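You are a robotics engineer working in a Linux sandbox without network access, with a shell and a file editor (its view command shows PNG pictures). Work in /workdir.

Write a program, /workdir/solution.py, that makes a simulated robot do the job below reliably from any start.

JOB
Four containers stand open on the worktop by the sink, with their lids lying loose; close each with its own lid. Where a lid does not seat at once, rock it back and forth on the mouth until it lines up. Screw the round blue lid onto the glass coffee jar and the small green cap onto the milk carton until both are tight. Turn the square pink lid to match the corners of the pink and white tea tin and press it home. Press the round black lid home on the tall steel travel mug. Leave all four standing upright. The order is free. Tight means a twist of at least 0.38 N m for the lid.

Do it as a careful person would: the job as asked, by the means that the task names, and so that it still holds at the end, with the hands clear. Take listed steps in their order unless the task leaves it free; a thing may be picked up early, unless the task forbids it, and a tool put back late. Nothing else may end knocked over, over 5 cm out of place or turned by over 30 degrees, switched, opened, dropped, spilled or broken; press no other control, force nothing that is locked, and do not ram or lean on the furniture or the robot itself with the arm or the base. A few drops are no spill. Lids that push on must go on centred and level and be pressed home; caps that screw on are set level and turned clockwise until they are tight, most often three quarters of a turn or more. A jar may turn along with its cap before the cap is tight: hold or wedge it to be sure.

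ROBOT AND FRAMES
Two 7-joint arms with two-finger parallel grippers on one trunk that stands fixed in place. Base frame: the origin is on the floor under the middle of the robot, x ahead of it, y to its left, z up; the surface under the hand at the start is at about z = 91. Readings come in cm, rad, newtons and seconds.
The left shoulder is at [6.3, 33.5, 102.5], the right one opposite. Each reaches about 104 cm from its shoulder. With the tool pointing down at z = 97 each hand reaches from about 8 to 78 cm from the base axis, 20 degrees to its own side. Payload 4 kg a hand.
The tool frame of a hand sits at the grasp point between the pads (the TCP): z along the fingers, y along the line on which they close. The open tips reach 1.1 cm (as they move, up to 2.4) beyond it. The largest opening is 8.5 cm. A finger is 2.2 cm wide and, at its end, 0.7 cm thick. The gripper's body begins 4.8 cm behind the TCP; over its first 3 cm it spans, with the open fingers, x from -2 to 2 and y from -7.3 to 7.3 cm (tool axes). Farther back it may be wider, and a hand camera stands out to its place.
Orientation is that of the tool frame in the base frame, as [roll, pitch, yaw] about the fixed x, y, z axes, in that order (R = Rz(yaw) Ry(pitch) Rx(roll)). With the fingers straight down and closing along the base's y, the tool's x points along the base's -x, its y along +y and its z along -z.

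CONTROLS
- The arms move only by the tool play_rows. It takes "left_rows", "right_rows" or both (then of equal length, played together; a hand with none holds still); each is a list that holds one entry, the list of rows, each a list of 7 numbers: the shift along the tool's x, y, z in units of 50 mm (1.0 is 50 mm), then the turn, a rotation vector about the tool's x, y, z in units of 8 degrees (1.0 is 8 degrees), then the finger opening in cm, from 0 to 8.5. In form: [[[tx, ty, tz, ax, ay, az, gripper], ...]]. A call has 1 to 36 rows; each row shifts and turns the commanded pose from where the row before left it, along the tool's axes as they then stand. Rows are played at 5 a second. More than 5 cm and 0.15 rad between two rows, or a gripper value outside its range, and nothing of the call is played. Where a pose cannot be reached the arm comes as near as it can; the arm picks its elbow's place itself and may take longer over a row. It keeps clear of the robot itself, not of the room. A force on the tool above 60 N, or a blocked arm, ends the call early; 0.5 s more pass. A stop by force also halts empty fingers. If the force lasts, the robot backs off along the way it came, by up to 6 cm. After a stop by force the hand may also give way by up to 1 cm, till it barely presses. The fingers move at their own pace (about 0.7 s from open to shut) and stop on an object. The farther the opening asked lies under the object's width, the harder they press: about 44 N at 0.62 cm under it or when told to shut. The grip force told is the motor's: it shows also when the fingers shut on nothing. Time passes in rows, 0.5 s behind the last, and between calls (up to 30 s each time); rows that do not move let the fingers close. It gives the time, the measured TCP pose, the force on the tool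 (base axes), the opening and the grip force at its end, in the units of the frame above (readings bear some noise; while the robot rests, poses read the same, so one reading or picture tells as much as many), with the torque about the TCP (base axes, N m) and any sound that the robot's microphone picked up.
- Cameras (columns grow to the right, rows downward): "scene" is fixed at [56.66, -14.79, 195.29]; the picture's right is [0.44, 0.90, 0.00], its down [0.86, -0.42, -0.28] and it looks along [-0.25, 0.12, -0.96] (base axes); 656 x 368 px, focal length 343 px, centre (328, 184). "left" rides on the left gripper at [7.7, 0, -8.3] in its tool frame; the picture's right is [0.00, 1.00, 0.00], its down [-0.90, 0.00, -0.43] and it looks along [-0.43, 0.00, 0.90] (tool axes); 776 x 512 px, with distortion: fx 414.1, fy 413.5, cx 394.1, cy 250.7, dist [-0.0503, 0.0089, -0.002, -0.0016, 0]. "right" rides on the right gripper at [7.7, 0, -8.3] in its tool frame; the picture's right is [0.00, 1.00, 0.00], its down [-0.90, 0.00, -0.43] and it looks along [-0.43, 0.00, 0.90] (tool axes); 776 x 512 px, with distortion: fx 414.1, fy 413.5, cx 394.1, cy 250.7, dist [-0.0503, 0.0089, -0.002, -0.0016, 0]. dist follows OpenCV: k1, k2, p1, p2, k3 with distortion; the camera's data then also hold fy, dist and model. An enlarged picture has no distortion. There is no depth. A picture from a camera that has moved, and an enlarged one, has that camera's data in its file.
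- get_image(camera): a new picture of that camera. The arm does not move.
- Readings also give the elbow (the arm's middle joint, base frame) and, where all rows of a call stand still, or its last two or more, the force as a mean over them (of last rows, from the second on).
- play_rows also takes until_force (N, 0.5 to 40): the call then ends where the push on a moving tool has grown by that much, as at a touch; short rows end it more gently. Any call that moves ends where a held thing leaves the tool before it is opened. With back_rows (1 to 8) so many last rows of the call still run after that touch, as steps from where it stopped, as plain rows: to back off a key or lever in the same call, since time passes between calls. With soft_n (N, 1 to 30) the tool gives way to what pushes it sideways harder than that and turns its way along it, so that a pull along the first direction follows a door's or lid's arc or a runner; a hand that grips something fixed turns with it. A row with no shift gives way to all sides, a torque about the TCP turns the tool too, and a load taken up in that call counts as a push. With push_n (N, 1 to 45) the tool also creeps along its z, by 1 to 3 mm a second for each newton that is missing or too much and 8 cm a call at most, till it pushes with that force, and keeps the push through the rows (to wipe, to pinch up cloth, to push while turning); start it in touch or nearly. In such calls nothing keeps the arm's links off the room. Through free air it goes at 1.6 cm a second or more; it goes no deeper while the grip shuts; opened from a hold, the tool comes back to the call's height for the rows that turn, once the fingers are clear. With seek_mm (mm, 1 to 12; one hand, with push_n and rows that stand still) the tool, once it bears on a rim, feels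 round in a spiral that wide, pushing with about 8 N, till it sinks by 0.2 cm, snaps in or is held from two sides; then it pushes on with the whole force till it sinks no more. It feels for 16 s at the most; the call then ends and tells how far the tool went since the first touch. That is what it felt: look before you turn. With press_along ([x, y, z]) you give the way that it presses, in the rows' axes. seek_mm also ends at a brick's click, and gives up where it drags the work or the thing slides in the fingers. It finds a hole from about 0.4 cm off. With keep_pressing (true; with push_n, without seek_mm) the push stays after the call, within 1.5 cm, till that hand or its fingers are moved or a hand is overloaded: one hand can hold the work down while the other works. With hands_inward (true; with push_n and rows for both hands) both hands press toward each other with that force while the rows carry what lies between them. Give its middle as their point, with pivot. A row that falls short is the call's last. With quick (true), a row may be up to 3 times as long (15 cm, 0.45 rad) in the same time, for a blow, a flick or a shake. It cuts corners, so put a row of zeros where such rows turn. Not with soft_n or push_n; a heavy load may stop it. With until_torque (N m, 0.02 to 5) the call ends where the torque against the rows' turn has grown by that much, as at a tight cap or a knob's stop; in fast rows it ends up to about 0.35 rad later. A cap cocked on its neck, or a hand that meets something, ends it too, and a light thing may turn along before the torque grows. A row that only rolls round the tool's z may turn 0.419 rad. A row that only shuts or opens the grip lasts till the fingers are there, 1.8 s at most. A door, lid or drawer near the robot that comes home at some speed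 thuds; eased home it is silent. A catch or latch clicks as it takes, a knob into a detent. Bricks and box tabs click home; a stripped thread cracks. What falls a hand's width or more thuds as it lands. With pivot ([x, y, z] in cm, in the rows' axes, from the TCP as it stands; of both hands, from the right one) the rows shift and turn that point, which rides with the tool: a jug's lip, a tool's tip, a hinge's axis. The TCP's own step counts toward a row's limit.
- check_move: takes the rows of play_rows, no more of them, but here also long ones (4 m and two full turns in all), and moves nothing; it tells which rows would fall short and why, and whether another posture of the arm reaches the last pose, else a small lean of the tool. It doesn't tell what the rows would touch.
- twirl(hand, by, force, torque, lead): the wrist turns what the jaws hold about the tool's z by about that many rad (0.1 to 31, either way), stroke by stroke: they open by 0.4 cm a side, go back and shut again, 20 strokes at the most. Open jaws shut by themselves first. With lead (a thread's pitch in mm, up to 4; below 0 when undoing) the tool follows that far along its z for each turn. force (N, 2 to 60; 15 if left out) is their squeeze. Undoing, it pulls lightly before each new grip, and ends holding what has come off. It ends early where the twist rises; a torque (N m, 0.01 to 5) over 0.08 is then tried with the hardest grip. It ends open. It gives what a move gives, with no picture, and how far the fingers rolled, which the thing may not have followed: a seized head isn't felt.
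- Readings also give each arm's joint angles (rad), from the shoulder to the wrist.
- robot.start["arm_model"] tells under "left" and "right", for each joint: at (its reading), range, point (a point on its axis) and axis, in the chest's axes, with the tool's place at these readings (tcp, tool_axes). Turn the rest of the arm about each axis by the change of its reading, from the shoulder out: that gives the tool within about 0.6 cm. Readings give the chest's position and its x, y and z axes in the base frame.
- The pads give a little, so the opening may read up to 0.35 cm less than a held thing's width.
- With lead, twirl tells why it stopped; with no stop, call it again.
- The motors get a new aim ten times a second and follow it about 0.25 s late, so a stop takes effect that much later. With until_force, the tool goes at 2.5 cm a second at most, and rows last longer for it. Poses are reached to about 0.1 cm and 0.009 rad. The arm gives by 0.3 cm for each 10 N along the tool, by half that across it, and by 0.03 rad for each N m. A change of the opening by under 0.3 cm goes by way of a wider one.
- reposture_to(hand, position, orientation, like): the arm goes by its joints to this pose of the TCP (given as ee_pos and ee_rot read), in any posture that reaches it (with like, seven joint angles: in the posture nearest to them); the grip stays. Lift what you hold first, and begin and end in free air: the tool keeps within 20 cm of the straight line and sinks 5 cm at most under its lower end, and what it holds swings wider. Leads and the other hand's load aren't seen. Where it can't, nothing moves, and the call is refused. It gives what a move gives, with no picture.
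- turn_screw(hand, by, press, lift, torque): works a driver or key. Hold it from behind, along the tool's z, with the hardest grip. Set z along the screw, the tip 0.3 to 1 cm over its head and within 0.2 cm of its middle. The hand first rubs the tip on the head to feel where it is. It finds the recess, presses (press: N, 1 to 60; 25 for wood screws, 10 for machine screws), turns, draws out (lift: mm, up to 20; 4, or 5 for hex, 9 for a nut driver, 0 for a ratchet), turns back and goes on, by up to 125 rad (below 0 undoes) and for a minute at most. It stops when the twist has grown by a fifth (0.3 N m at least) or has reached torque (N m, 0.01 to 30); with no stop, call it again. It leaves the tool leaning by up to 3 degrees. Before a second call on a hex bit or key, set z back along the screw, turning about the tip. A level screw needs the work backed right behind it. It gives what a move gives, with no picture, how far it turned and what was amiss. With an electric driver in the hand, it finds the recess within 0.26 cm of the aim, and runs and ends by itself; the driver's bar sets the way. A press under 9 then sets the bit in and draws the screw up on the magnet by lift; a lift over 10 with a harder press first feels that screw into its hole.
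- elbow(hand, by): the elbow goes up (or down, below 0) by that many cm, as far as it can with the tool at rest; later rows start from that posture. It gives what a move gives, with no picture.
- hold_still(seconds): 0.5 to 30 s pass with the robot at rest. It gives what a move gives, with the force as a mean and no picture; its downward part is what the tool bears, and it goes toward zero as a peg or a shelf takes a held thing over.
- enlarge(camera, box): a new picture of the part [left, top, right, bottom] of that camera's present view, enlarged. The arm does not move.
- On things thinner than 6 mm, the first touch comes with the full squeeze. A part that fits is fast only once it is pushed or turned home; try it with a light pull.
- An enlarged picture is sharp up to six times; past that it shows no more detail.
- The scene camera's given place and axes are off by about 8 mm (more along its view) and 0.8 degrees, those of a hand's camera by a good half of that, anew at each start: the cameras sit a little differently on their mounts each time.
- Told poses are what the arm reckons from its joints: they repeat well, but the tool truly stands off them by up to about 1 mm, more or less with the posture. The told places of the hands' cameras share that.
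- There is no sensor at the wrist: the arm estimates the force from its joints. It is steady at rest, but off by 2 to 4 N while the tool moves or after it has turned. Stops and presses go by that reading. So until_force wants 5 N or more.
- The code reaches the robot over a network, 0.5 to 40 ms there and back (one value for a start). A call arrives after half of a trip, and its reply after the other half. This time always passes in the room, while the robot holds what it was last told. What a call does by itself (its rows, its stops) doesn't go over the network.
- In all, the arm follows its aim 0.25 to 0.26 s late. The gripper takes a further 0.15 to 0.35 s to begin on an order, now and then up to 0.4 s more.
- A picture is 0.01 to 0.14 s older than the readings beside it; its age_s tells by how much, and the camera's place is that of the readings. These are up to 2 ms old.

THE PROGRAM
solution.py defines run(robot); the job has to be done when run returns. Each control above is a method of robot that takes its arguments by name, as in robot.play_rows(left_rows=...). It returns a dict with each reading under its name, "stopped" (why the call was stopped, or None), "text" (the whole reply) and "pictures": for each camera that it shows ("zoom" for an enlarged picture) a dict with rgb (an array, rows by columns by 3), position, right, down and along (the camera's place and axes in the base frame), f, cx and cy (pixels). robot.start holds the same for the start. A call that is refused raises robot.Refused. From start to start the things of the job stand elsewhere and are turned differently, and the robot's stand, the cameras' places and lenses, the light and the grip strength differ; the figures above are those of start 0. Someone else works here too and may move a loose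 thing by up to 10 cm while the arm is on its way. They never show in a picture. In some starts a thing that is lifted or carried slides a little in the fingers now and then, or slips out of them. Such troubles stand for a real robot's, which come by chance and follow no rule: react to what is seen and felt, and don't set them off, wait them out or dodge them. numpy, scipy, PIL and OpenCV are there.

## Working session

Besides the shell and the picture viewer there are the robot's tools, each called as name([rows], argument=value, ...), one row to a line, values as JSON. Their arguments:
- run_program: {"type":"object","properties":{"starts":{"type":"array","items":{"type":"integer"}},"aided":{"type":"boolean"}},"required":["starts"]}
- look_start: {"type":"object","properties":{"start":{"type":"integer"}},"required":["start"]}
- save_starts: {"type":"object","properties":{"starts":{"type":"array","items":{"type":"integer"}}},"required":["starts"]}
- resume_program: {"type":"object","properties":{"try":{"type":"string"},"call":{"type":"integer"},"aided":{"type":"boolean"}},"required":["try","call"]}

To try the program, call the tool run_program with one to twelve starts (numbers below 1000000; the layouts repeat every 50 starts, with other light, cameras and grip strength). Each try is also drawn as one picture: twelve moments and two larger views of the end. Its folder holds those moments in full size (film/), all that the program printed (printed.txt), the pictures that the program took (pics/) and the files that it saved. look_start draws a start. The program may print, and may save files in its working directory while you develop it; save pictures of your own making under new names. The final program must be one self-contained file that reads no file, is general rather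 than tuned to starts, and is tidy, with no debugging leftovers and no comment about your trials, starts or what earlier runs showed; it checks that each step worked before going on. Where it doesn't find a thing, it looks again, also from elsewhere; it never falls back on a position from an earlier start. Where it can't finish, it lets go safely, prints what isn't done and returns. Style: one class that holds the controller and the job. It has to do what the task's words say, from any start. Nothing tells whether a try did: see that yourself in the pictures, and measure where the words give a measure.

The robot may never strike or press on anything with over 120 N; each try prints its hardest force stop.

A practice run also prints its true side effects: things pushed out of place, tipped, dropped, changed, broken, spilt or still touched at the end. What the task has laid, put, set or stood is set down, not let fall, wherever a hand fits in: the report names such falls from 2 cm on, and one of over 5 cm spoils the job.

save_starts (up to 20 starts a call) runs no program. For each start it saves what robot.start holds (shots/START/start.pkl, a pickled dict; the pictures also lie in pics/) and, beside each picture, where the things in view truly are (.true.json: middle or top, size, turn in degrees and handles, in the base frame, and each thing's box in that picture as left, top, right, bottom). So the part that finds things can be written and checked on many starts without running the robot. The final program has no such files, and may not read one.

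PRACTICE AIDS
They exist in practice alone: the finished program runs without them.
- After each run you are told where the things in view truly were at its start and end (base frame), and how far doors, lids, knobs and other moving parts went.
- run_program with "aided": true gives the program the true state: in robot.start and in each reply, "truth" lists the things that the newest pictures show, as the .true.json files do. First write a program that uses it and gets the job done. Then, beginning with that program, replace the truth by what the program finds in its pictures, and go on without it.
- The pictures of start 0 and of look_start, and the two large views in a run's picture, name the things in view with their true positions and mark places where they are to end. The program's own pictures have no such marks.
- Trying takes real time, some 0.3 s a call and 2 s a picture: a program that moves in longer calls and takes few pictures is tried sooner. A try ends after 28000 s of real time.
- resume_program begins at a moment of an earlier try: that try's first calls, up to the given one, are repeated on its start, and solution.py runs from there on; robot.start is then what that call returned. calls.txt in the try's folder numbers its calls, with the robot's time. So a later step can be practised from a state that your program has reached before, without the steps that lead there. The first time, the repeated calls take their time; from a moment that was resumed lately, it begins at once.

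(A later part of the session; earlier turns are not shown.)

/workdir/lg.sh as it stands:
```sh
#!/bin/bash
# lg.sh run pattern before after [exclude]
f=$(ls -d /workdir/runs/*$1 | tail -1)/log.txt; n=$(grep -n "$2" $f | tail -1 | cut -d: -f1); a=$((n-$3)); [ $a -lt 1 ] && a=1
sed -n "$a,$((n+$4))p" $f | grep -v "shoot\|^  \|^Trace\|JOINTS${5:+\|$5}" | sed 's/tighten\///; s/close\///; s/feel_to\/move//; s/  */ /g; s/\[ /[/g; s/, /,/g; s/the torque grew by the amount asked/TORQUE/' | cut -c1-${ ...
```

```bash
cd /workdir
for f in runs/01[45]*/log.txt; do echo $f $(grep -c "heard: snap" $f) $(grep "^twist" $f | awk '$2>0.2{printf "%.2f@%d ",$2,$3}' | cut -c1-60); done; grep -h "heard" runs/01[45]*/log.txt | grep -v "press [lr]" | cut -c1-200; ./lg.sh 015_start107 "press l" 14 0; ./lg.sh 014_start151 "press l" 12 0; ./lg.sh 015_start67 "press r" 22 0; grep -i "carton" runs/00[4-7]*/log.txt runs/00[4-7]*/printed.txt | tail -8 | cut -c1-300
```

```text
runs/014_start151/log.txt 2 0.71@298
runs/014_start152/log.txt 2
runs/014_start153/log.txt 2
runs/014_start154/log.txt 2 0.26@267 0.26@380
runs/015_start0/log.txt 0
runs/015_start107/log.txt 2 0.45@287
runs/015_start53/log.txt 2 1.70@287
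runs/015_start55/log.txt 2 0.39@263 1.63@283 0.25@319
runs/015_start58/log.txt 2 0.25@249 0.51@278 1.64@283 0.53@339
runs/015_start59/log.txt 2 0.37@276 1.28@280 0.32@278 0.32@318
runs/015_start67/log.txt 1
runs/015_start69/log.txt 2 0.30@268 1.54@271
57 101.5 put/fingers r [ 66.64 -29.75 102.71  68.12  31.8    0.17] F [-0.4, 1.4, 1.8] T [-0.48, -0.05, 0.01] w 8.52  ['head pan, tilt: [-0.124, 0.866]', 'heard: snap']
97 169.8 put/fingers l [ 75.09  22.83 108.3  -14.89  32.32   0.37] F [-0.1, -0.1, 0.5] T [0.07, 0.07, 0.05] w 8.52  black[75.1, 22.8, 107.2]y151t0z105.7 ['head pan, tilt: [-0.124, 0.866]', 'heard: sna
41 78.7 put/approach/move r [ 39.32 -27.15 119.89  41.23  21.89   0.08] F [0.7, 2.0, -1.5] T [-0.27, -0.2, 0.1] w 6.99  pink[35.6, -27.5, 91.9]y61t0z91.0 ['heard: thud', 'stopped in row 12 (right hand
57 101.2 put/fingers r [ 60.85 -21.01 103.82 -45.06  22.     0.08] F [1.0, 0.5, -0.9] T [-0.11, -0.12, -0.15] w 8.5  ['heard: snap']
79 142.5 pick/move l [ 33.1   20.91 119.88 -60.24  12.2   -0.09] F [0.1, 1.6, -0.7] T [-0.2, -0.07, -0.05] w 7.45  black[36.5, 22.3, 95.1]y119t115z89.4 ['heard: thud']
88 152.7 put/ l [60.95 8.92 109.76 -29.81 11.69 -0.09] F [-1.2,-1.6,-0.3] T [0.3,-0.19,0.01] w 8.19 black[60.8,8.9,108.8]y150t0z107.3 
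LOAD [-0.61 0.11 2.42] [-0.57 0.07 2.41]
91 154.9 put/settle/ l [60.92 8.93 109.23 -30.27 12.09 -0.37] F [0.3,-0.5,-0.9] T [0.15,0.03,-0.03] w 8.19 black[60.8,8.9,108.2]y150t0z106.7 
92 157.0 put/move l [60.86 9. 108.25 -29.83 12.09 -0.43] F [0.3,1.0,-0.9] T [-0.34,0.01,0.02] w 8.19 mug[60.8,8.9,98.7]y-156t0z91.0 black[60.8,9.0,107.2]y150t0z105.7 
93 158.5 put l [60.86 8.97 108.12 -29.74 12.32 -0.26] F [0.2,0.6,5.9] T [-0.11,0.15,0.02] w 8.19 mug[60.8,8.9,98.6]y-156t0z91.0 black[60.8,8.9,107.1]y150t0z105.6 
LOAD [-0.55 0.08 2.43] [-0.57 0.07 2.41]
96 161.2 put/fingers l [60.87 8.98 108.13 -29.76 12.09 -0.37] F [0.1,0.8,0.2] T [-0.23,0.0,-0.03] w 8.5 black[60.8,9.0,107.2]y150t0z105.7 
97 162.7 put/press/move l [60.81 8.95 112.29 -29.76 12.09 -0.37] F [-0.3,1.3,-0.2] T [-0.4,0.09,0.01] w 8.5 
98 164.4 put/press/fingers l [60.82 8.97 112.31 -29.76 12.09 -0.37] F [-0.4,1.5,-0.7] T [-0.4,0.02,0.05] w 0.49 
99 165.6 put/press/move l [60.64 8.98 111.78 -29.84 12.03 0.31] F [-0.3,-2.2,2.0] T [0.17,0.04,-0.02] w 0.49 
100 168.1 put/press l [60.59 8.91 111.26 -29.74 13.64 0.7 ] F [-0.9,1.7,34.7] T [0.28,0.36,-0.13] w 0.49 black[60.8,8.9,107.2]y150t0z105.6 ['heard: snap']
90 161.1 put/settle/ l [75.15 22.87 109.35 -15.42 32.2 0.17] F [0.8,-0.1,1.8] T [0.07,0.27,0.01] w 8.13 black[75.1,22.8,108.2]y150t0z106.7 ['head pan,tilt: [-0.124,0.866]']
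91 162.2 put/settle/ l [75.15 22.86 109.36 -14.9 32.2 0.17] F [-1.2,1.2,0.0] T [-0.19,-0.16,-0.08] w 8.13 black[75.1,22.8,108.2]y151t0z106.7 ['head pan,tilt: [-0.124,0.866]']
92 163.3 put/settle/ l [75.1 22.85 109.32 -14.88 32.09 0.66] F [-0.1,0.7,-0.8] T [0.03,-0.02,-0.07] w 8.13 ['head pan,tilt: [-0.124,0.866]']
93 165.2 put/move l [75.11 22.85 108.42 -14.9 32.26 0.17] F [0.4,0.1,0.7] T [0.13,0.15,0.1] w 8.13 mug[75.1,22.8,98.7]y-33t0z91.0 black[75.1,22.8,107.3]y151t0z105.8 ['head pan,tilt: [-0.124,0.866]']
94 166.7 put l [75.1 22.82 108.29 -14.92 32.37 0.32] F [-0.5,0.4,5.9] T [0.07,0.13,0.04] w 8.13 mug[75.1,22.8,98.6]y-33t0z91.0 black[75.1,22.8,107.1]y151t0z105.6 ['head pan,tilt: [-0.124,0.866]']
LOAD [-1.42 0.03 2.25] [-1.4 0.08 2.22]
97 169.8 put/fingers l [75.09 22.83 108.3 -14.89 32.32 0.37] F [-0.1,-0.1,0.5] T [0.07,0.07,0.05] w 8.52 black[75.1,22.8,107.2]y151t0z105.7 ['head pan,tilt: [-0.124,0.866]','heard: snap']
98 171.3 put/press/move l [75.05 22.83 112.47 -14.89 32.32 0.37] F [0.2,-1.2,-1.0] T [0.06,0.07,-0.05] w 8.52 ['head pan,tilt: [-0.124,0.866]']
99 173.6 put/press/fingers l [75.06 22.85 112.46 -14.89 32.32 0.37] F [0.1,-0.9,0.0] T [0.03,0.12,-0.06] w 0.39 ['head pan,tilt: [-0.124,0.866]']
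100 174.7 put/press/move l [74.48 23. 111.79 -14.83 32.31 -0.08] F [1.4,-0.5,-0.9] T [0.04,0.12,0.13] w 0.39 ['head pan,tilt: [-0.124,0.866]']
101 177.2 put/press l [74.49 22.93 111.25 -14.88 35.12 0.36] F [-3.8,0.2,33.0] T [0.28,0.19,0.13] w 0.21 mug[75.1,22.8,98.7]y-33t0z91.0 ['head pan,tilt: [-0.124,0.866]']
42 75.3 pick/move r [34.99 -22.93 120.01 89.89 22. -0.02] F [-0.9,-0.5,-1.8] T [0.02,-0.18,0.01] w 8.15 pink[35.0,-23.0,119.0]y90t0z118.1 
43 81.5 put/approach/move r [54.55 -14.77 119.99 -44.61 22. 0.19] F [-1.5,-2.3,-1.4] T [0.33,-0.11,0.29] w 8.15 pink[54.5,-14.8,118.5]y-45t2z117.4 
46 86.6 put/approach/ r [54.69 -14.87 111.1 -44.66 22. 0.08] F [0.5,-0.6,0.0] T [0.17,0.1,0.03] w 8.15 pink[54.8,-14.9,109.1]y-45t0z108.2 
LOAD [-0.95 -0. 2.74] [-0.79 0. 1.71]
49 92.1 put/ r [60.74 -20.95 106.12 -45.17 22. 0.08] F [0.6,0.1,0.0] T [-0.1,0.2,-0.03] w 8.15 pink[60.8,-21.0,104.1]y-45t1z103.2 
LOAD [-1.01 -0. 2.71] [-0.95 -0. 2.74]
52 94.2 put/settle/ r [60.85 -21.06 105.57 -45.06 22. 0.08] F [-0.8,0.4,0.2] T [-0.1,-0.11,0.08] w 8.15 pink[60.9,-21.1,103.6]y-45t1z102.6 
53 97.0 put/move r [60.87 -21. 104.17 -45.06 22. 0.08] F [0.9,0.0,0.5] T [0.02,-0.05,-0.04] w 8.15 pink[60.9,-21.1,102.2]y-45t1z101.2 
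54 98.5 put r [60.86 -21.01 103.81 -45.13 22.12 0.19] F [-0.1,-0.5,5.2] T [-0.04,-0.07,-0.06] w 8.15 pink[60.9,-21.1,101.8]y-45t0z100.9 
LOAD [-1.01 0.04 2.73] [-1.01 -0. 2.71]
57 101.2 put/fingers r [60.85 -21.01 103.82 -45.06 22. 0.08] F [1.0,0.5,-0.9] T [-0.11,-0.12,-0.15] w 8.5 ['heard: snap']
58 102.5 put/press/move r [60.85 -21.03 106.46 -45.06 22. 0.08] F [1.1,0.8,0.1] T [0.04,-0.04,-0.33] w 8.5 
59 104.5 put/press/fingers r [60.85 -21.03 106.47 -45.06 22. 0.08] F [0.8,0.6,0.1] T [0.06,-0.06,-0.31] w 0.55 
60 105.5 put/press/move r [60.57 -20.86 105.95 -45.06 22. 0.08] F [-0.4,-0.5,0.2] T [0.02,-0.09,0.18] w 0.55 
61 108.1 put/press r [60.67 -20.78 105.26 -45.1 22.92 0.93] F [-3.9,-1.7,35.3] T [0.0,0.26,0.14] w 0.62 pink[61.0,-21.1,101.8]y-45t0z100.9 
runs/007_start50/printed.txt:turn10 54.1 [50.69, -14.6, 113.21] [-3.14, 0.009, -0.868] F [-0.3, -4.8, 1.5] T [0.3, 0.45, -0.12] w 2.68 38.0 green:[50.5, -14.4, 111.2] y-127.0 t0 z[110.6, 111.7] carton:[50.5, -14.4, 101.2] y95.0 t0 z[91.0, 111.3] []
runs/007_start50/printed.txt:turn11 56.0 [50.67, -14.63, 113.19] [-3.14, 0.012, -1.22] F [0.4, -3.4, 1.7] T [0.3, 0.29, -0.22] w 2.68 37.8 green:[50.5, -14.4, 111.1] y-148.0 t0 z[110.6, 111.7] carton:[50.6, -14.4, 101.2] y95.0 t0 z[91.0, 111.3] []
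runs/007_start50/printed.txt:turn12 58.0 [50.7, -14.51, 113.18] [3.138, 0.013, -1.573] F [0.6, -2.0, -2.3] T [0.6, 0.33, -0.12] w 2.68 37.5 green:[50.6, -14.3, 111.1] y-168.0 t0 z[110.6, 111.7] carton:[50.6, -14.3, 101.1] y82.0 t0 z[91.0, 111.3] []
runs/007_start50/printed.txt:turn13 59.9 [50.73, -14.59, 113.18] [3.137, 0.012, -1.92] F [-1.4, -3.5, -2.3] T [0.51, -0.04, -0.22] w 2.68 37.6 green:[50.7, -14.4, 111.1] y172.0 t0 z[110.6, 111.7] carton:[50.7, -14.4, 101.2] y62.0 t0 z[91.0, 111.3] []
runs/007_start50/printed.txt:turn14 61.8 [50.73, -14.54, 113.18] [3.133, 0.014, -2.267] F [-0.9, -1.0, -1.2] T [0.28, 0.1, -0.06] w 2.68 37.9 green:[50.8, -14.3, 111.1] y152.0 t0 z[110.6, 111.7] carton:[50.8, -14.3, 101.2] y43.0 t0 z[91.0, 111.3] []
runs/007_start50/printed.txt:turn15 63.8 [50.69, -14.53, 113.19] [3.133, 0.014, -2.616] F [0.0, 0.6, -2.7] T [0.12, -0.07, -0.16] w 2.68 38.0 green:[50.8, -14.4, 111.1] y132.0 t0 z[110.6, 111.7] carton:[50.8, -14.4, 101.2] y23.0 t0 z[91.0, 111.3] []
runs/007_start50/printed.txt:open 66.0 [50.67, -14.57, 113.22] [3.131, 0.0, -2.616] F [0.3, -1.1, 1.0] T [0.26, 0.34, -0.11] w 8.53 0.0 green:[50.7, -14.3, 111.1] y132.0 t0 z[110.6, 111.7] carton:[50.7, -14.3, 101.1] y23.0 t0 z[91.0, 111.3] []
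runs/007_start50/printed.txt:up 66.9 [50.62, -14.5, 118.05] [3.135, 0.0, -2.616] F [0.8, -1.3, 0.6] T [0.48, 0.15, -0.11] w 8.53 0.1 green:[50.7, -14.3, 111.1] y132.0 t0 z[110.6, 111.7] carton:[50.7, -14.3, 101.1] y23.0 t0 z[91.0, 111.3] []grep: runs/00[4-7]*/log.txt: No such file or directory
```

```bash
cd /workdir && time python tmp/fine.py 014,015 z
```

```text
black        11 mean [-0.02 -0.01 -0.07  0.    0.    0.88] sd [0.03 0.03 0.04 0.   0.   0.07] max [0.08 0.06 0.14 0.   0.  ] minshare 0.76
black on     10 mean [ 0.02  0.02 -0.08  0.    0.    0.94] sd [0.05 0.05 0.06 0.   0.   0.07] max [0.07 0.11 0.15 0.   0.  ] minshare 0.83
blue         10 mean [-0.   -0.01  0.08  0.    0.    0.93] sd [0.03 0.03 0.04 0.   0.   0.08] max [0.04 0.08 0.16 0.   0.  ] minshare 0.78
blue on      34 mean [-0.    0.03  0.1   0.    0.    0.94] sd [0.07 0.07 0.12 0.   0.   0.07] max [0.21 0.17 0.54 0.   0.  ] minshare 0.76
carton       10 mean [ 0.   -0.01  0.    0.    0.    0.66] sd [0.05 0.03 0.   0.   0.   0.08] max [0.09 0.05 0.   0.   0.  ] minshare 0.57
green        6 mean [ 0.07 -0.02 -0.84  0.    0.    0.98] sd [0.18 0.06 0.27 0.   0.   0.05] max [0.45 0.13 1.43 0.   0.  ] minshare 0.86
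green on     17 mean [ 0.01  0.01 -0.36  0.    0.    0.74] sd [0.06 0.04 0.2  0.   0.   0.13] max [0.12 0.11 0.59 0.   0.  ] minshare 0.52
held black   36 mean [-0.03 -0.   -0.09 -0.19 -0.    0.68] sd [0.06 0.04 0.07 0.17 0.03 0.08] max [0.28 0.1  0.37 0.49 0.07] minshare 0.41
held blue    36 mean [ 0.    0.    0.16 -0.03 -0.01  0.7 ] sd [0.05 0.04 0.06 0.12 0.04 0.07] max [0.12 0.12 0.26 0.35 0.15] minshare 0.56
held green   21 mean [-0.09 -0.01 -0.25 -0.01 -0.    0.58] sd [0.25 0.05 0.6  0.05 0.02 0.21] max [0.84 0.1  1.43 0.14 0.04] minshare 0.15
held pink    40 mean [-0.02 -0.01  0.05  0.03 -0.01  0.74] sd [0.05 0.05 0.07 0.12 0.13 0.08] max [0.15 0.14 0.23 0.21 0.38] minshare 0.47
jar          16 mean [ 0.07  0.   -0.    0.    0.    0.68] sd [0.05 0.03 0.   0.   0.   0.1 ] max [0.17 0.06 0.   0.   0.  ] minshare 0.45
mug          16 mean [0.02 0.01 0.   0.   0.   0.81] sd [0.04 0.07 0.   0.   0.   0.1 ] max [0.07 0.15 0.   0.   0.  ] minshare 0.60
pink         12 mean [-0.04 -0.02 -0.02  0.    0.07  0.95] sd [0.03 0.04 0.03 0.   0.29 0.05] max [0.1  0.1  0.09 0.   0.79] minshare 0.86
pink on      14 mean [-0.04  0.03 -0.25  0.   -0.31  0.92] sd [0.07 0.09 0.15 0.   0.41 0.08] max [0.16 0.21 0.48 0.   1.01] minshare 0.77
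tin          19 mean [ 0.04 -0.01  0.    0.    0.36  0.79] sd [0.07 0.07 0.   0.   0.58 0.1 ] max [0.17 0.17 0.   0.   2.  ] minshare 0.59
real	0m32.879s
user	0m30.876s
sys	0m3.543s
```

```bash
cd /workdir && ls && ls runs | tail -20 && cat build.sh && cat src/a_head.py src/b_arm.py
```

```text
__pycache__
build.sh
core.py
dev.py
kin.py
last.sh
lg.sh
lib.py
mont.py
pics
runs
shots
solution.py
src
start0
tmp
vis.py
012_start103
012_start105
012_start106
012_start108
012_start109
012_start110
012_start119
013_start112
014_start151
014_start152
014_start153
014_start154
015_start0
015_start107
015_start53
015_start55
015_start58
015_start59
015_start67
015_start69
#!/bin/bash
cd /workdir; cat src/*.py > core.py; python -c "import core" && (python -m pyflakes core.py 2>/dev/null; wc -l core.py)
"""Close four containers, each with its own lid.

The hand cameras find the things. One hand sets a lid on its mouth; a push-on lid is then pressed
home, a screw lid is turned tight while the other hand holds the container.

Lengths are in cm, angles in degrees. A place is [x, y, z, yaw] of the middle of a thing's foot.
A pose is [x, y, z, heading, lean, bank] of a TCP: the heading is the side that the hand's camera is
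on, the lean tips the fingers toward that side, and the bank tips the line on which they close.
"""
import contextlib
import itertools
from types import SimpleNamespace

import cv2
import numpy as np
from scipy.ndimage import gaussian_filter1d, map_coordinates
from scipy.optimize import least_squares
from scipy.spatial.transform import Rotation

TABLE_Z = 91.0
TRAVEL_Z = 120.0
WIDE = 8.5
SIDES = {'left': 1, 'right': -1}
OTHER = {'left': 'right', 'right': 'left'}
PARKED = {hand: np.array([28.0, 50.0 * side, 124.0, 0.0, 10.0, 0.0]) for hand, side in SIDES.items()}
PARKED_JOINTS = [-0.8, -0.14, 0.0, 1.38, -0.13, 1.78, 0.77]
LOOKOUTS = {hand: np.array([[50, 32 * side - 4, 130, -60 * side, 45, 0], [54, 17 * side - 5, 134, -10 * side, 35, 0],
                            [36, 17 * side - 5, 134, 0, 28, 0]], float) for hand, side in SIDES.items()}

CONTAINER_OF = {'pink': 'tin', 'black': 'mug', 'blue': 'jar', 'green': 'carton'}
TITLES = {'pink': 'pink lid', 'black': 'black lid', 'blue': 'blue lid', 'green': 'green cap', 'tin': 'tea tin',
          'mug': 'travel mug', 'jar': 'coffee jar', 'carton': 'milk carton'}

# Each thing as an upright box with rounded corners: half length, half width, corner radius, height.
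BULK = {
    'pink': (4.1, 4.1, 1.5, 1.8), 'black': (4.1, 4.1, 4.1, 3.0), 'blue': (3.3, 3.3, 3.3, 2.6),
    'green': (1.35, 1.35, 1.35, 1.1), 'tin': (3.7, 3.7, 1.2, 11.3), 'mug': (4.0, 4.0, 4.0, 15.3),
    'jar': (4.0, 4.0, 4.0, 16.3), 'carton': (4.5, 3.05, 0.0, 20.3), 'soap': (3.2, 3.8, 1.0, 20.5),
    'bottle': (3.2, 3.2, 3.2, 21.6),
}

# Height of the fingertips over a lid's foot while they hold it.
GRIP_RISE = {'pink': 0.3, 'black': 1.0, 'blue': 0.4, 'green': 0.2}

# How far a lid's foot lies under the rim once it is seated, and once it is home.
SEATED = {'pink': 1.1, 'black': 0.5, 'blue': 1.95, 'green': 0.5}
HOME = {'pink': 1.5, 'black': 0.8, 'blue': 2.25, 'green': 0.75}

MIDDLE_HEIGHT = {'pink': 1.8, 'black': 3.0}
PUSH = {'pink': 6, 'black': 6, 'blue': 8, 'green': 6}
TIGHT = {'blue': 0.6, 'green': 0.4}

CELL = 0.25
PERIOD = {'pink': 90, 'tin': 90, 'carton': 180}
TINTS = {'blue': (-1, 0, 1), 'green': (-1, 2, -1), 'pink': (1.2, -1.5, 0.3), 'black': (-0.3, -0.4, -0.3),
         'line': (0.5, 0.5, 0.5), 'yellow': (0.5, 0.5, -1), 'lime': (0, 2, -2)}

# How each thing looks from above. An outline is (tint inside, half length, half width, corner radius,
# height of its far side, height of its near side); the patch is (colour, half size, height).
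LOOKS = {
    'pink': SimpleNamespace(outlines=[('pink', 4.05, 4.05, 1.5, 1.6, 0.1)], patch=('pink', 4.0, 1.5)),
    'black': SimpleNamespace(outlines=[('black', 4.1, 4.1, 4.1, 2.1, 0.8)], patch=('black', 2.8, 2.5)),
    'blue': SimpleNamespace(outlines=[('blue', 3.2, 3.2, 3.2, 2.4, 0.0)], patch=('blue', 2.2, 2.5)),
    'green': SimpleNamespace(outlines=[('green', 1.33, 1.33, 1.33, 0.9, 0.0)], patch=('green', 0.9, 1.0)),
    'tin': SimpleNamespace(outlines=[('black', 3.55, 3.55, 1.2, 11.3, 11.3)], patch=('black', 2.8, 11.3)),
    'mug': SimpleNamespace(outlines=[('black', 3.6, 3.6, 3.6, 15.2, 15.2)], patch=('black', 2.6, 15.2)),
    'jar': SimpleNamespace(outlines=[('line', 3.0, 3.0, 3.0, 16.2, 16.2), ('black', 4.0, 4.0, 4.0, 10.0, 1.0)],
                           patch=('black', 2.5, 11.0)),
    'carton': SimpleNamespace(outlines=[('green', 4.35, 3.0, 0.1, 19.2, 19.2)], patch=('green', 3.0, 19.2)),
    'soap': SimpleNamespace(outlines=[('lime', 2.3, 3.8, 0.8, 12.5, 0.3)], patch=('lime', 2.5, 11.0)),
    'bottle': SimpleNamespace(outlines=[('yellow', 1.55, 1.55, 1.55, 21.5, 20.0)], patch=('yellow', 1.0, 21.3)),
}

# The outer edges of each lid, as (half width, corner radius, height).
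PROFILES = {
    'pink': [(3.9, 1.6, 0.05), (3.9, 1.6, 1.3), (3.7, 1.4, 1.75)],
    'black': [(3.5, 3.5, 0.0), (4.1, 4.1, 0.8), (4.1, 4.1, 2.1), (3.7, 3.7, 3.0)],
    'blue': [(3.24, 3.24, 0.0), (3.19, 3.19, 2.3), (2.95, 2.95, 2.6)],
    'green': [(1.35, 1.35, 0.0), (1.33, 1.33, 0.85), (1.1, 1.1, 1.1)],
}

# The edges round each mouth: a tint, and (half width, corner radius, height, +1 if the tint is inside).
RIMS = {
    'tin': ('black', [(3.58, 1.25, 11.3, 1)]),
    'mug': ('black', [(3.58, 3.58, 15.2, 1)]),
    'jar': ('black', [(2.97, 2.97, 16.2, 1), (2.7, 2.7, 16.2, -1), (2.7, 2.7, 12.3, 1)]),
    'carton': ('green', [(1.59, 1.59, 19.3, -1)]),
}


# ---------------------------------------------------------------- poses and arm geometry

def tool_axes(pose):
    """The tool's axes, as columns, for one pose or a stack of them."""
    turn = Rotation.from_euler('ZXY', pose[..., [3, 5, 4]] * [1, 1, -1], degrees=True)
    return turn.as_matrix() * [1, -1, -1]


def level_axes(yaw):
    return Rotation.from_euler('z', yaw, degrees=True).as_matrix()


def pose_of(position, axes, heading):
    """The pose of a tool frame, with its heading wound as near as may be to the given one."""
    turn, bank, lean = Rotation.from_matrix(axes * [1, -1, -1]).as_euler('ZXY', degrees=True)
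    return np.r_[position, heading + wrapped(turn - heading), -lean, bank]


def wrapped(angle, period=360):
    return (angle + period / 2) % period - period / 2


def shifted(pose, offset):
    """The pose moved by an offset in its own axes."""
    moved = np.array(pose, float)
    moved[..., :3] += np.einsum('...ij,...j->...i', tool_axes(moved), offset)
    return moved


def raised(pose, by):
    return pose + np.array([0, 0, by, 0, 0, 0])


def aloft(pose):
    """The pose lifted to where the hand passes over everything on the worktop."""
    high = np.array(pose, float)
    high[..., 2] = np.maximum(high[..., 2], TRAVEL_Z)
    return high


def short_of(grip):
    """The pose from which a hand has a last look at a lid before it goes for this grip."""
    return raised(shifted(grip, [0, 0, -5]), 2)


def posed(point, heading, lean, offset):
    """The pose with this heading and lean that has its tool point `offset` at `point`."""
    return shifted(np.stack(np.broadcast_arrays(*point[:3], heading, lean, 0), -1), -np.asarray(offset))


def swung(pose, centre, by):
    """The pose turned clockwise about the upright line through `centre`."""
    turned = np.array(pose, float)
    arm = (turned[..., 0] - centre[0] + 1j * (turned[..., 1] - centre[1])) * np.exp(-1j * np.radians(by))
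    turned[..., 0], turned[..., 1] = centre[0] + arm.real, centre[1] + arm.imag
    turned[..., 3] -= by
    return turned


def eased(rows):
    """Shares of a way that takes so many rows at full speed, with a soft start and stop."""
    count = int(rows) + 3
    speed = np.minimum(np.minimum(np.arange(1, count + 1), np.arange(count, 0, -1)), 3)
    return np.cumsum(speed) / speed.sum()


def loose(lid):
    """The opening that just passes a lid."""
    return min(WIDE, 2 * BULK[lid][0] + 1.4)


def tip_reach(opening):
    """How far the fingertips stand beyond the TCP."""
    return np.sqrt(5.715 ** 2 - (opening / 2 - 0.54) ** 2) - 3.25


def point_under_tips(opening, lean, gap):
    """The tool point that lies `gap` under the lowest part of the leaning fingertips."""
    sin, cos = np.sin(np.radians(lean)), np.cos(np.radians(lean))
    across = -0.77 * np.clip(np.divide(lean, 30), -1, 1)
    drop = gap + (1.1 - abs(across)) * abs(sin)
    return np.stack([across - drop * sin, 0 * sin, tip_reach(opening) + drop * cos], -1)


def grip_point(lid, lean):
    """Where the foot of a held lid belongs, in the tool's axes."""
    return point_under_tips(2 * BULK[lid][0], lean, GRIP_RISE[lid])


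def sight_point(distance):
    """A tool point that the camera sees past whatever the fingers hold."""
    return np.array([7.7, 0, -8.3]) + np.multiply.outer(distance, [-0.14, 0, 0.99])


def arm_frames(arm, joints):
    """TCPs, tool axes, joint points and joint axes for a stack of joint readings."""
    turn = np.tile(np.eye(3), (len(joints), 1, 1))
    shift = np.tile(arm.chest, (len(joints), 1))
    points, axes = [], []
    for point, axis, angle in zip(arm.point, arm.axis, (joints - arm.at).T[:, :, None, None]):
        points.append(turn @ point + shift)
        axes.append(turn @ axis)
        cross = np.cross(np.eye(3), axis / np.linalg.norm(axis))
        turn = turn @ (np.eye(3) + np.sin(angle) * cross + (1 - np.cos(angle)) * (cross @ cross))
        shift = points[-1] - turn @ point
    return turn @ arm.tcp + shift, turn @ arm.tool_axes.T, np.stack(points, 1), np.stack(axes, 1)


def follow(arm, joints, position, axes):
    """Least joint motion to nearby tool frames: the new joints, what is still missing, and the joint points."""
    for _ in range(3):
        tcp, now, points, spins = arm_frames(arm, joints)
        miss = np.c_[(position - tcp) / 30, np.cross(now, axes, axis=1).sum(2) / 2]
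        rates = np.concatenate([np.cross(spins, tcp[:, None] - points) / 30, spins], 2)
        step = rates @ np.linalg.solve(rates.transpose(0, 2, 1) @ rates + 1e-3 * np.eye(6), miss[..., None])
        joints = np.clip(joints + step[..., 0], *arm.range.T)
    return joints, 30 * np.linalg.norm(miss, axis=1), points


def hand_balls(opening):
    """Balls [x, y, z, radius] in the tool's axes: those meant to touch the work, and the rest of the hand."""
    half, tip = opening / 2, tip_reach(opening)
    pads = [(0, side * (half + 0.4), tip - back, 1.2) for side in (1, -1) for back in (1.0, 2.8)]
    body = [(0, 0, -10.5, 3.9), (0, 0, -14, 4.0), (0, 0, -18, 4.1), (0, 0, -22, 4.3), (0, 0, -26.5, 4.6),
            (0, 0, -31, 5.3), (8.3, 0, -9.5, 2.1), (5.7, 0, -15, 2.7), (-3.6, 0, -9.7, 2.3)]
    for side in (1, -1):
        body += [(0, side * (half + 1.2), tip - 4.9, 2.0), (0, side * (4.4 + 0.18 * half), tip - 8.5, 2.1),
                 (0, side * 1.8, -7.2, 2.4), (5.5, side * 3, -15, 2.6)]
    return np.array(pads), np.array(body)


def link_balls(points):
    """Balls along the upper arm and the forearm, for stacks of joint points."""
    shoulder, elbow, wrist = points[:, 1], points[:, 3], points[:, 5]
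    centres = np.concatenate([np.linspace(elbow, shoulder, 6)[:4], np.linspace(elbow, wrist, 6)[1:5]])
    return np.concatenate([centres, np.full((*centres.shape[:2], 1), 5.3)], 2).transpose(1, 0, 2)


def carried(balls, position, axes):
    """Balls given in a stack of frames, in the base frame."""
    centres = position[:, None] + balls[:, :3] @ axes.transpose(0, 2, 1)
    return np.concatenate([centres, np.broadcast_to(balls[:, 3:], (*centres.shape[:2], 1))], 2)


def outline(half_x, half_y, corner, count):
    """Points evenly along a rounded rectangle, and their outward normals."""
    angles = np.linspace(0.001, 2 * np.pi + 0.001, 241)
    normals = np.c_[np.cos(angles), np.sin(angles)]
    points = np.sign(normals) * [half_x - corner, half_y - corner] + corner * normals
    along = np.r_[0, np.cumsum(np.linalg.norm(np.diff(points, axis=0), axis=1))]
    even = (np.arange(count) + 0.5) * along[-1] / count
    both = np.stack([np.interp(even, along, column) for column in np.c_[points, normals].T], 1)
    return both[:, :2], both[:, 2:]


def lid_balls(lid):
    half, _, corner, height = BULK[lid]
    ball = height / 2
    ring = outline(half - ball, half - ball, corner - ball, 12)[0]
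    return np.c_[ring, np.full((12, 2), ball)]


def box_gap(balls, boxes):
    """Least gap between each set of balls and the boxes [x, y, yaw, half x, half y, corner, bottom, top]."""
    gap = np.full(len(balls), 99.0)
    for x, y, yaw, half_x, half_y, corner, bottom, top in boxes:
        flat = (balls[..., 0] - x + 1j * (balls[..., 1] - y)) * np.exp(-1j * np.radians(yaw))
        aside = np.hypot(np.maximum(abs(flat.real) - half_x + corner, 0),
                         np.maximum(abs(flat.imag) - half_y + corner, 0)) - corner
        above = np.maximum(balls[..., 2] - top, bottom - balls[..., 2])
        gap = np.minimum(gap, (np.hypot(np.maximum(aside, 0), np.maximum(above, 0)) - balls[..., 3]).min(1))
    return gap


def ball_gap(balls, others):
    """Least gap between each set of balls and one other set."""
    centres, rest = balls[..., :3], others[:, :3]
    squares = (centres ** 2).sum(-1)[..., None] + (rest ** 2).sum(-1) - 2 * centres @ rest.T
    return (np.sqrt(np.maximum(squares, 0)) - balls[..., 3:] - others[:, 3]).min((-1, -2))


def choices(*values):
    """Every combination of the values, as one array for each."""
    return np.array(list(itertools.product(*values)), float).T


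def stage(pose, opening, near=(), load=None, about=None):
    """A leg of a planned motion.

    `near` names the things that the pads may touch on it, `load` is a held lid with its grip point,
    and `about` is the centre of a leg that swings rather than goes straight.
    """
    return SimpleNamespace(pose=pose, opening=opening, near=near, load=load, about=about)
```

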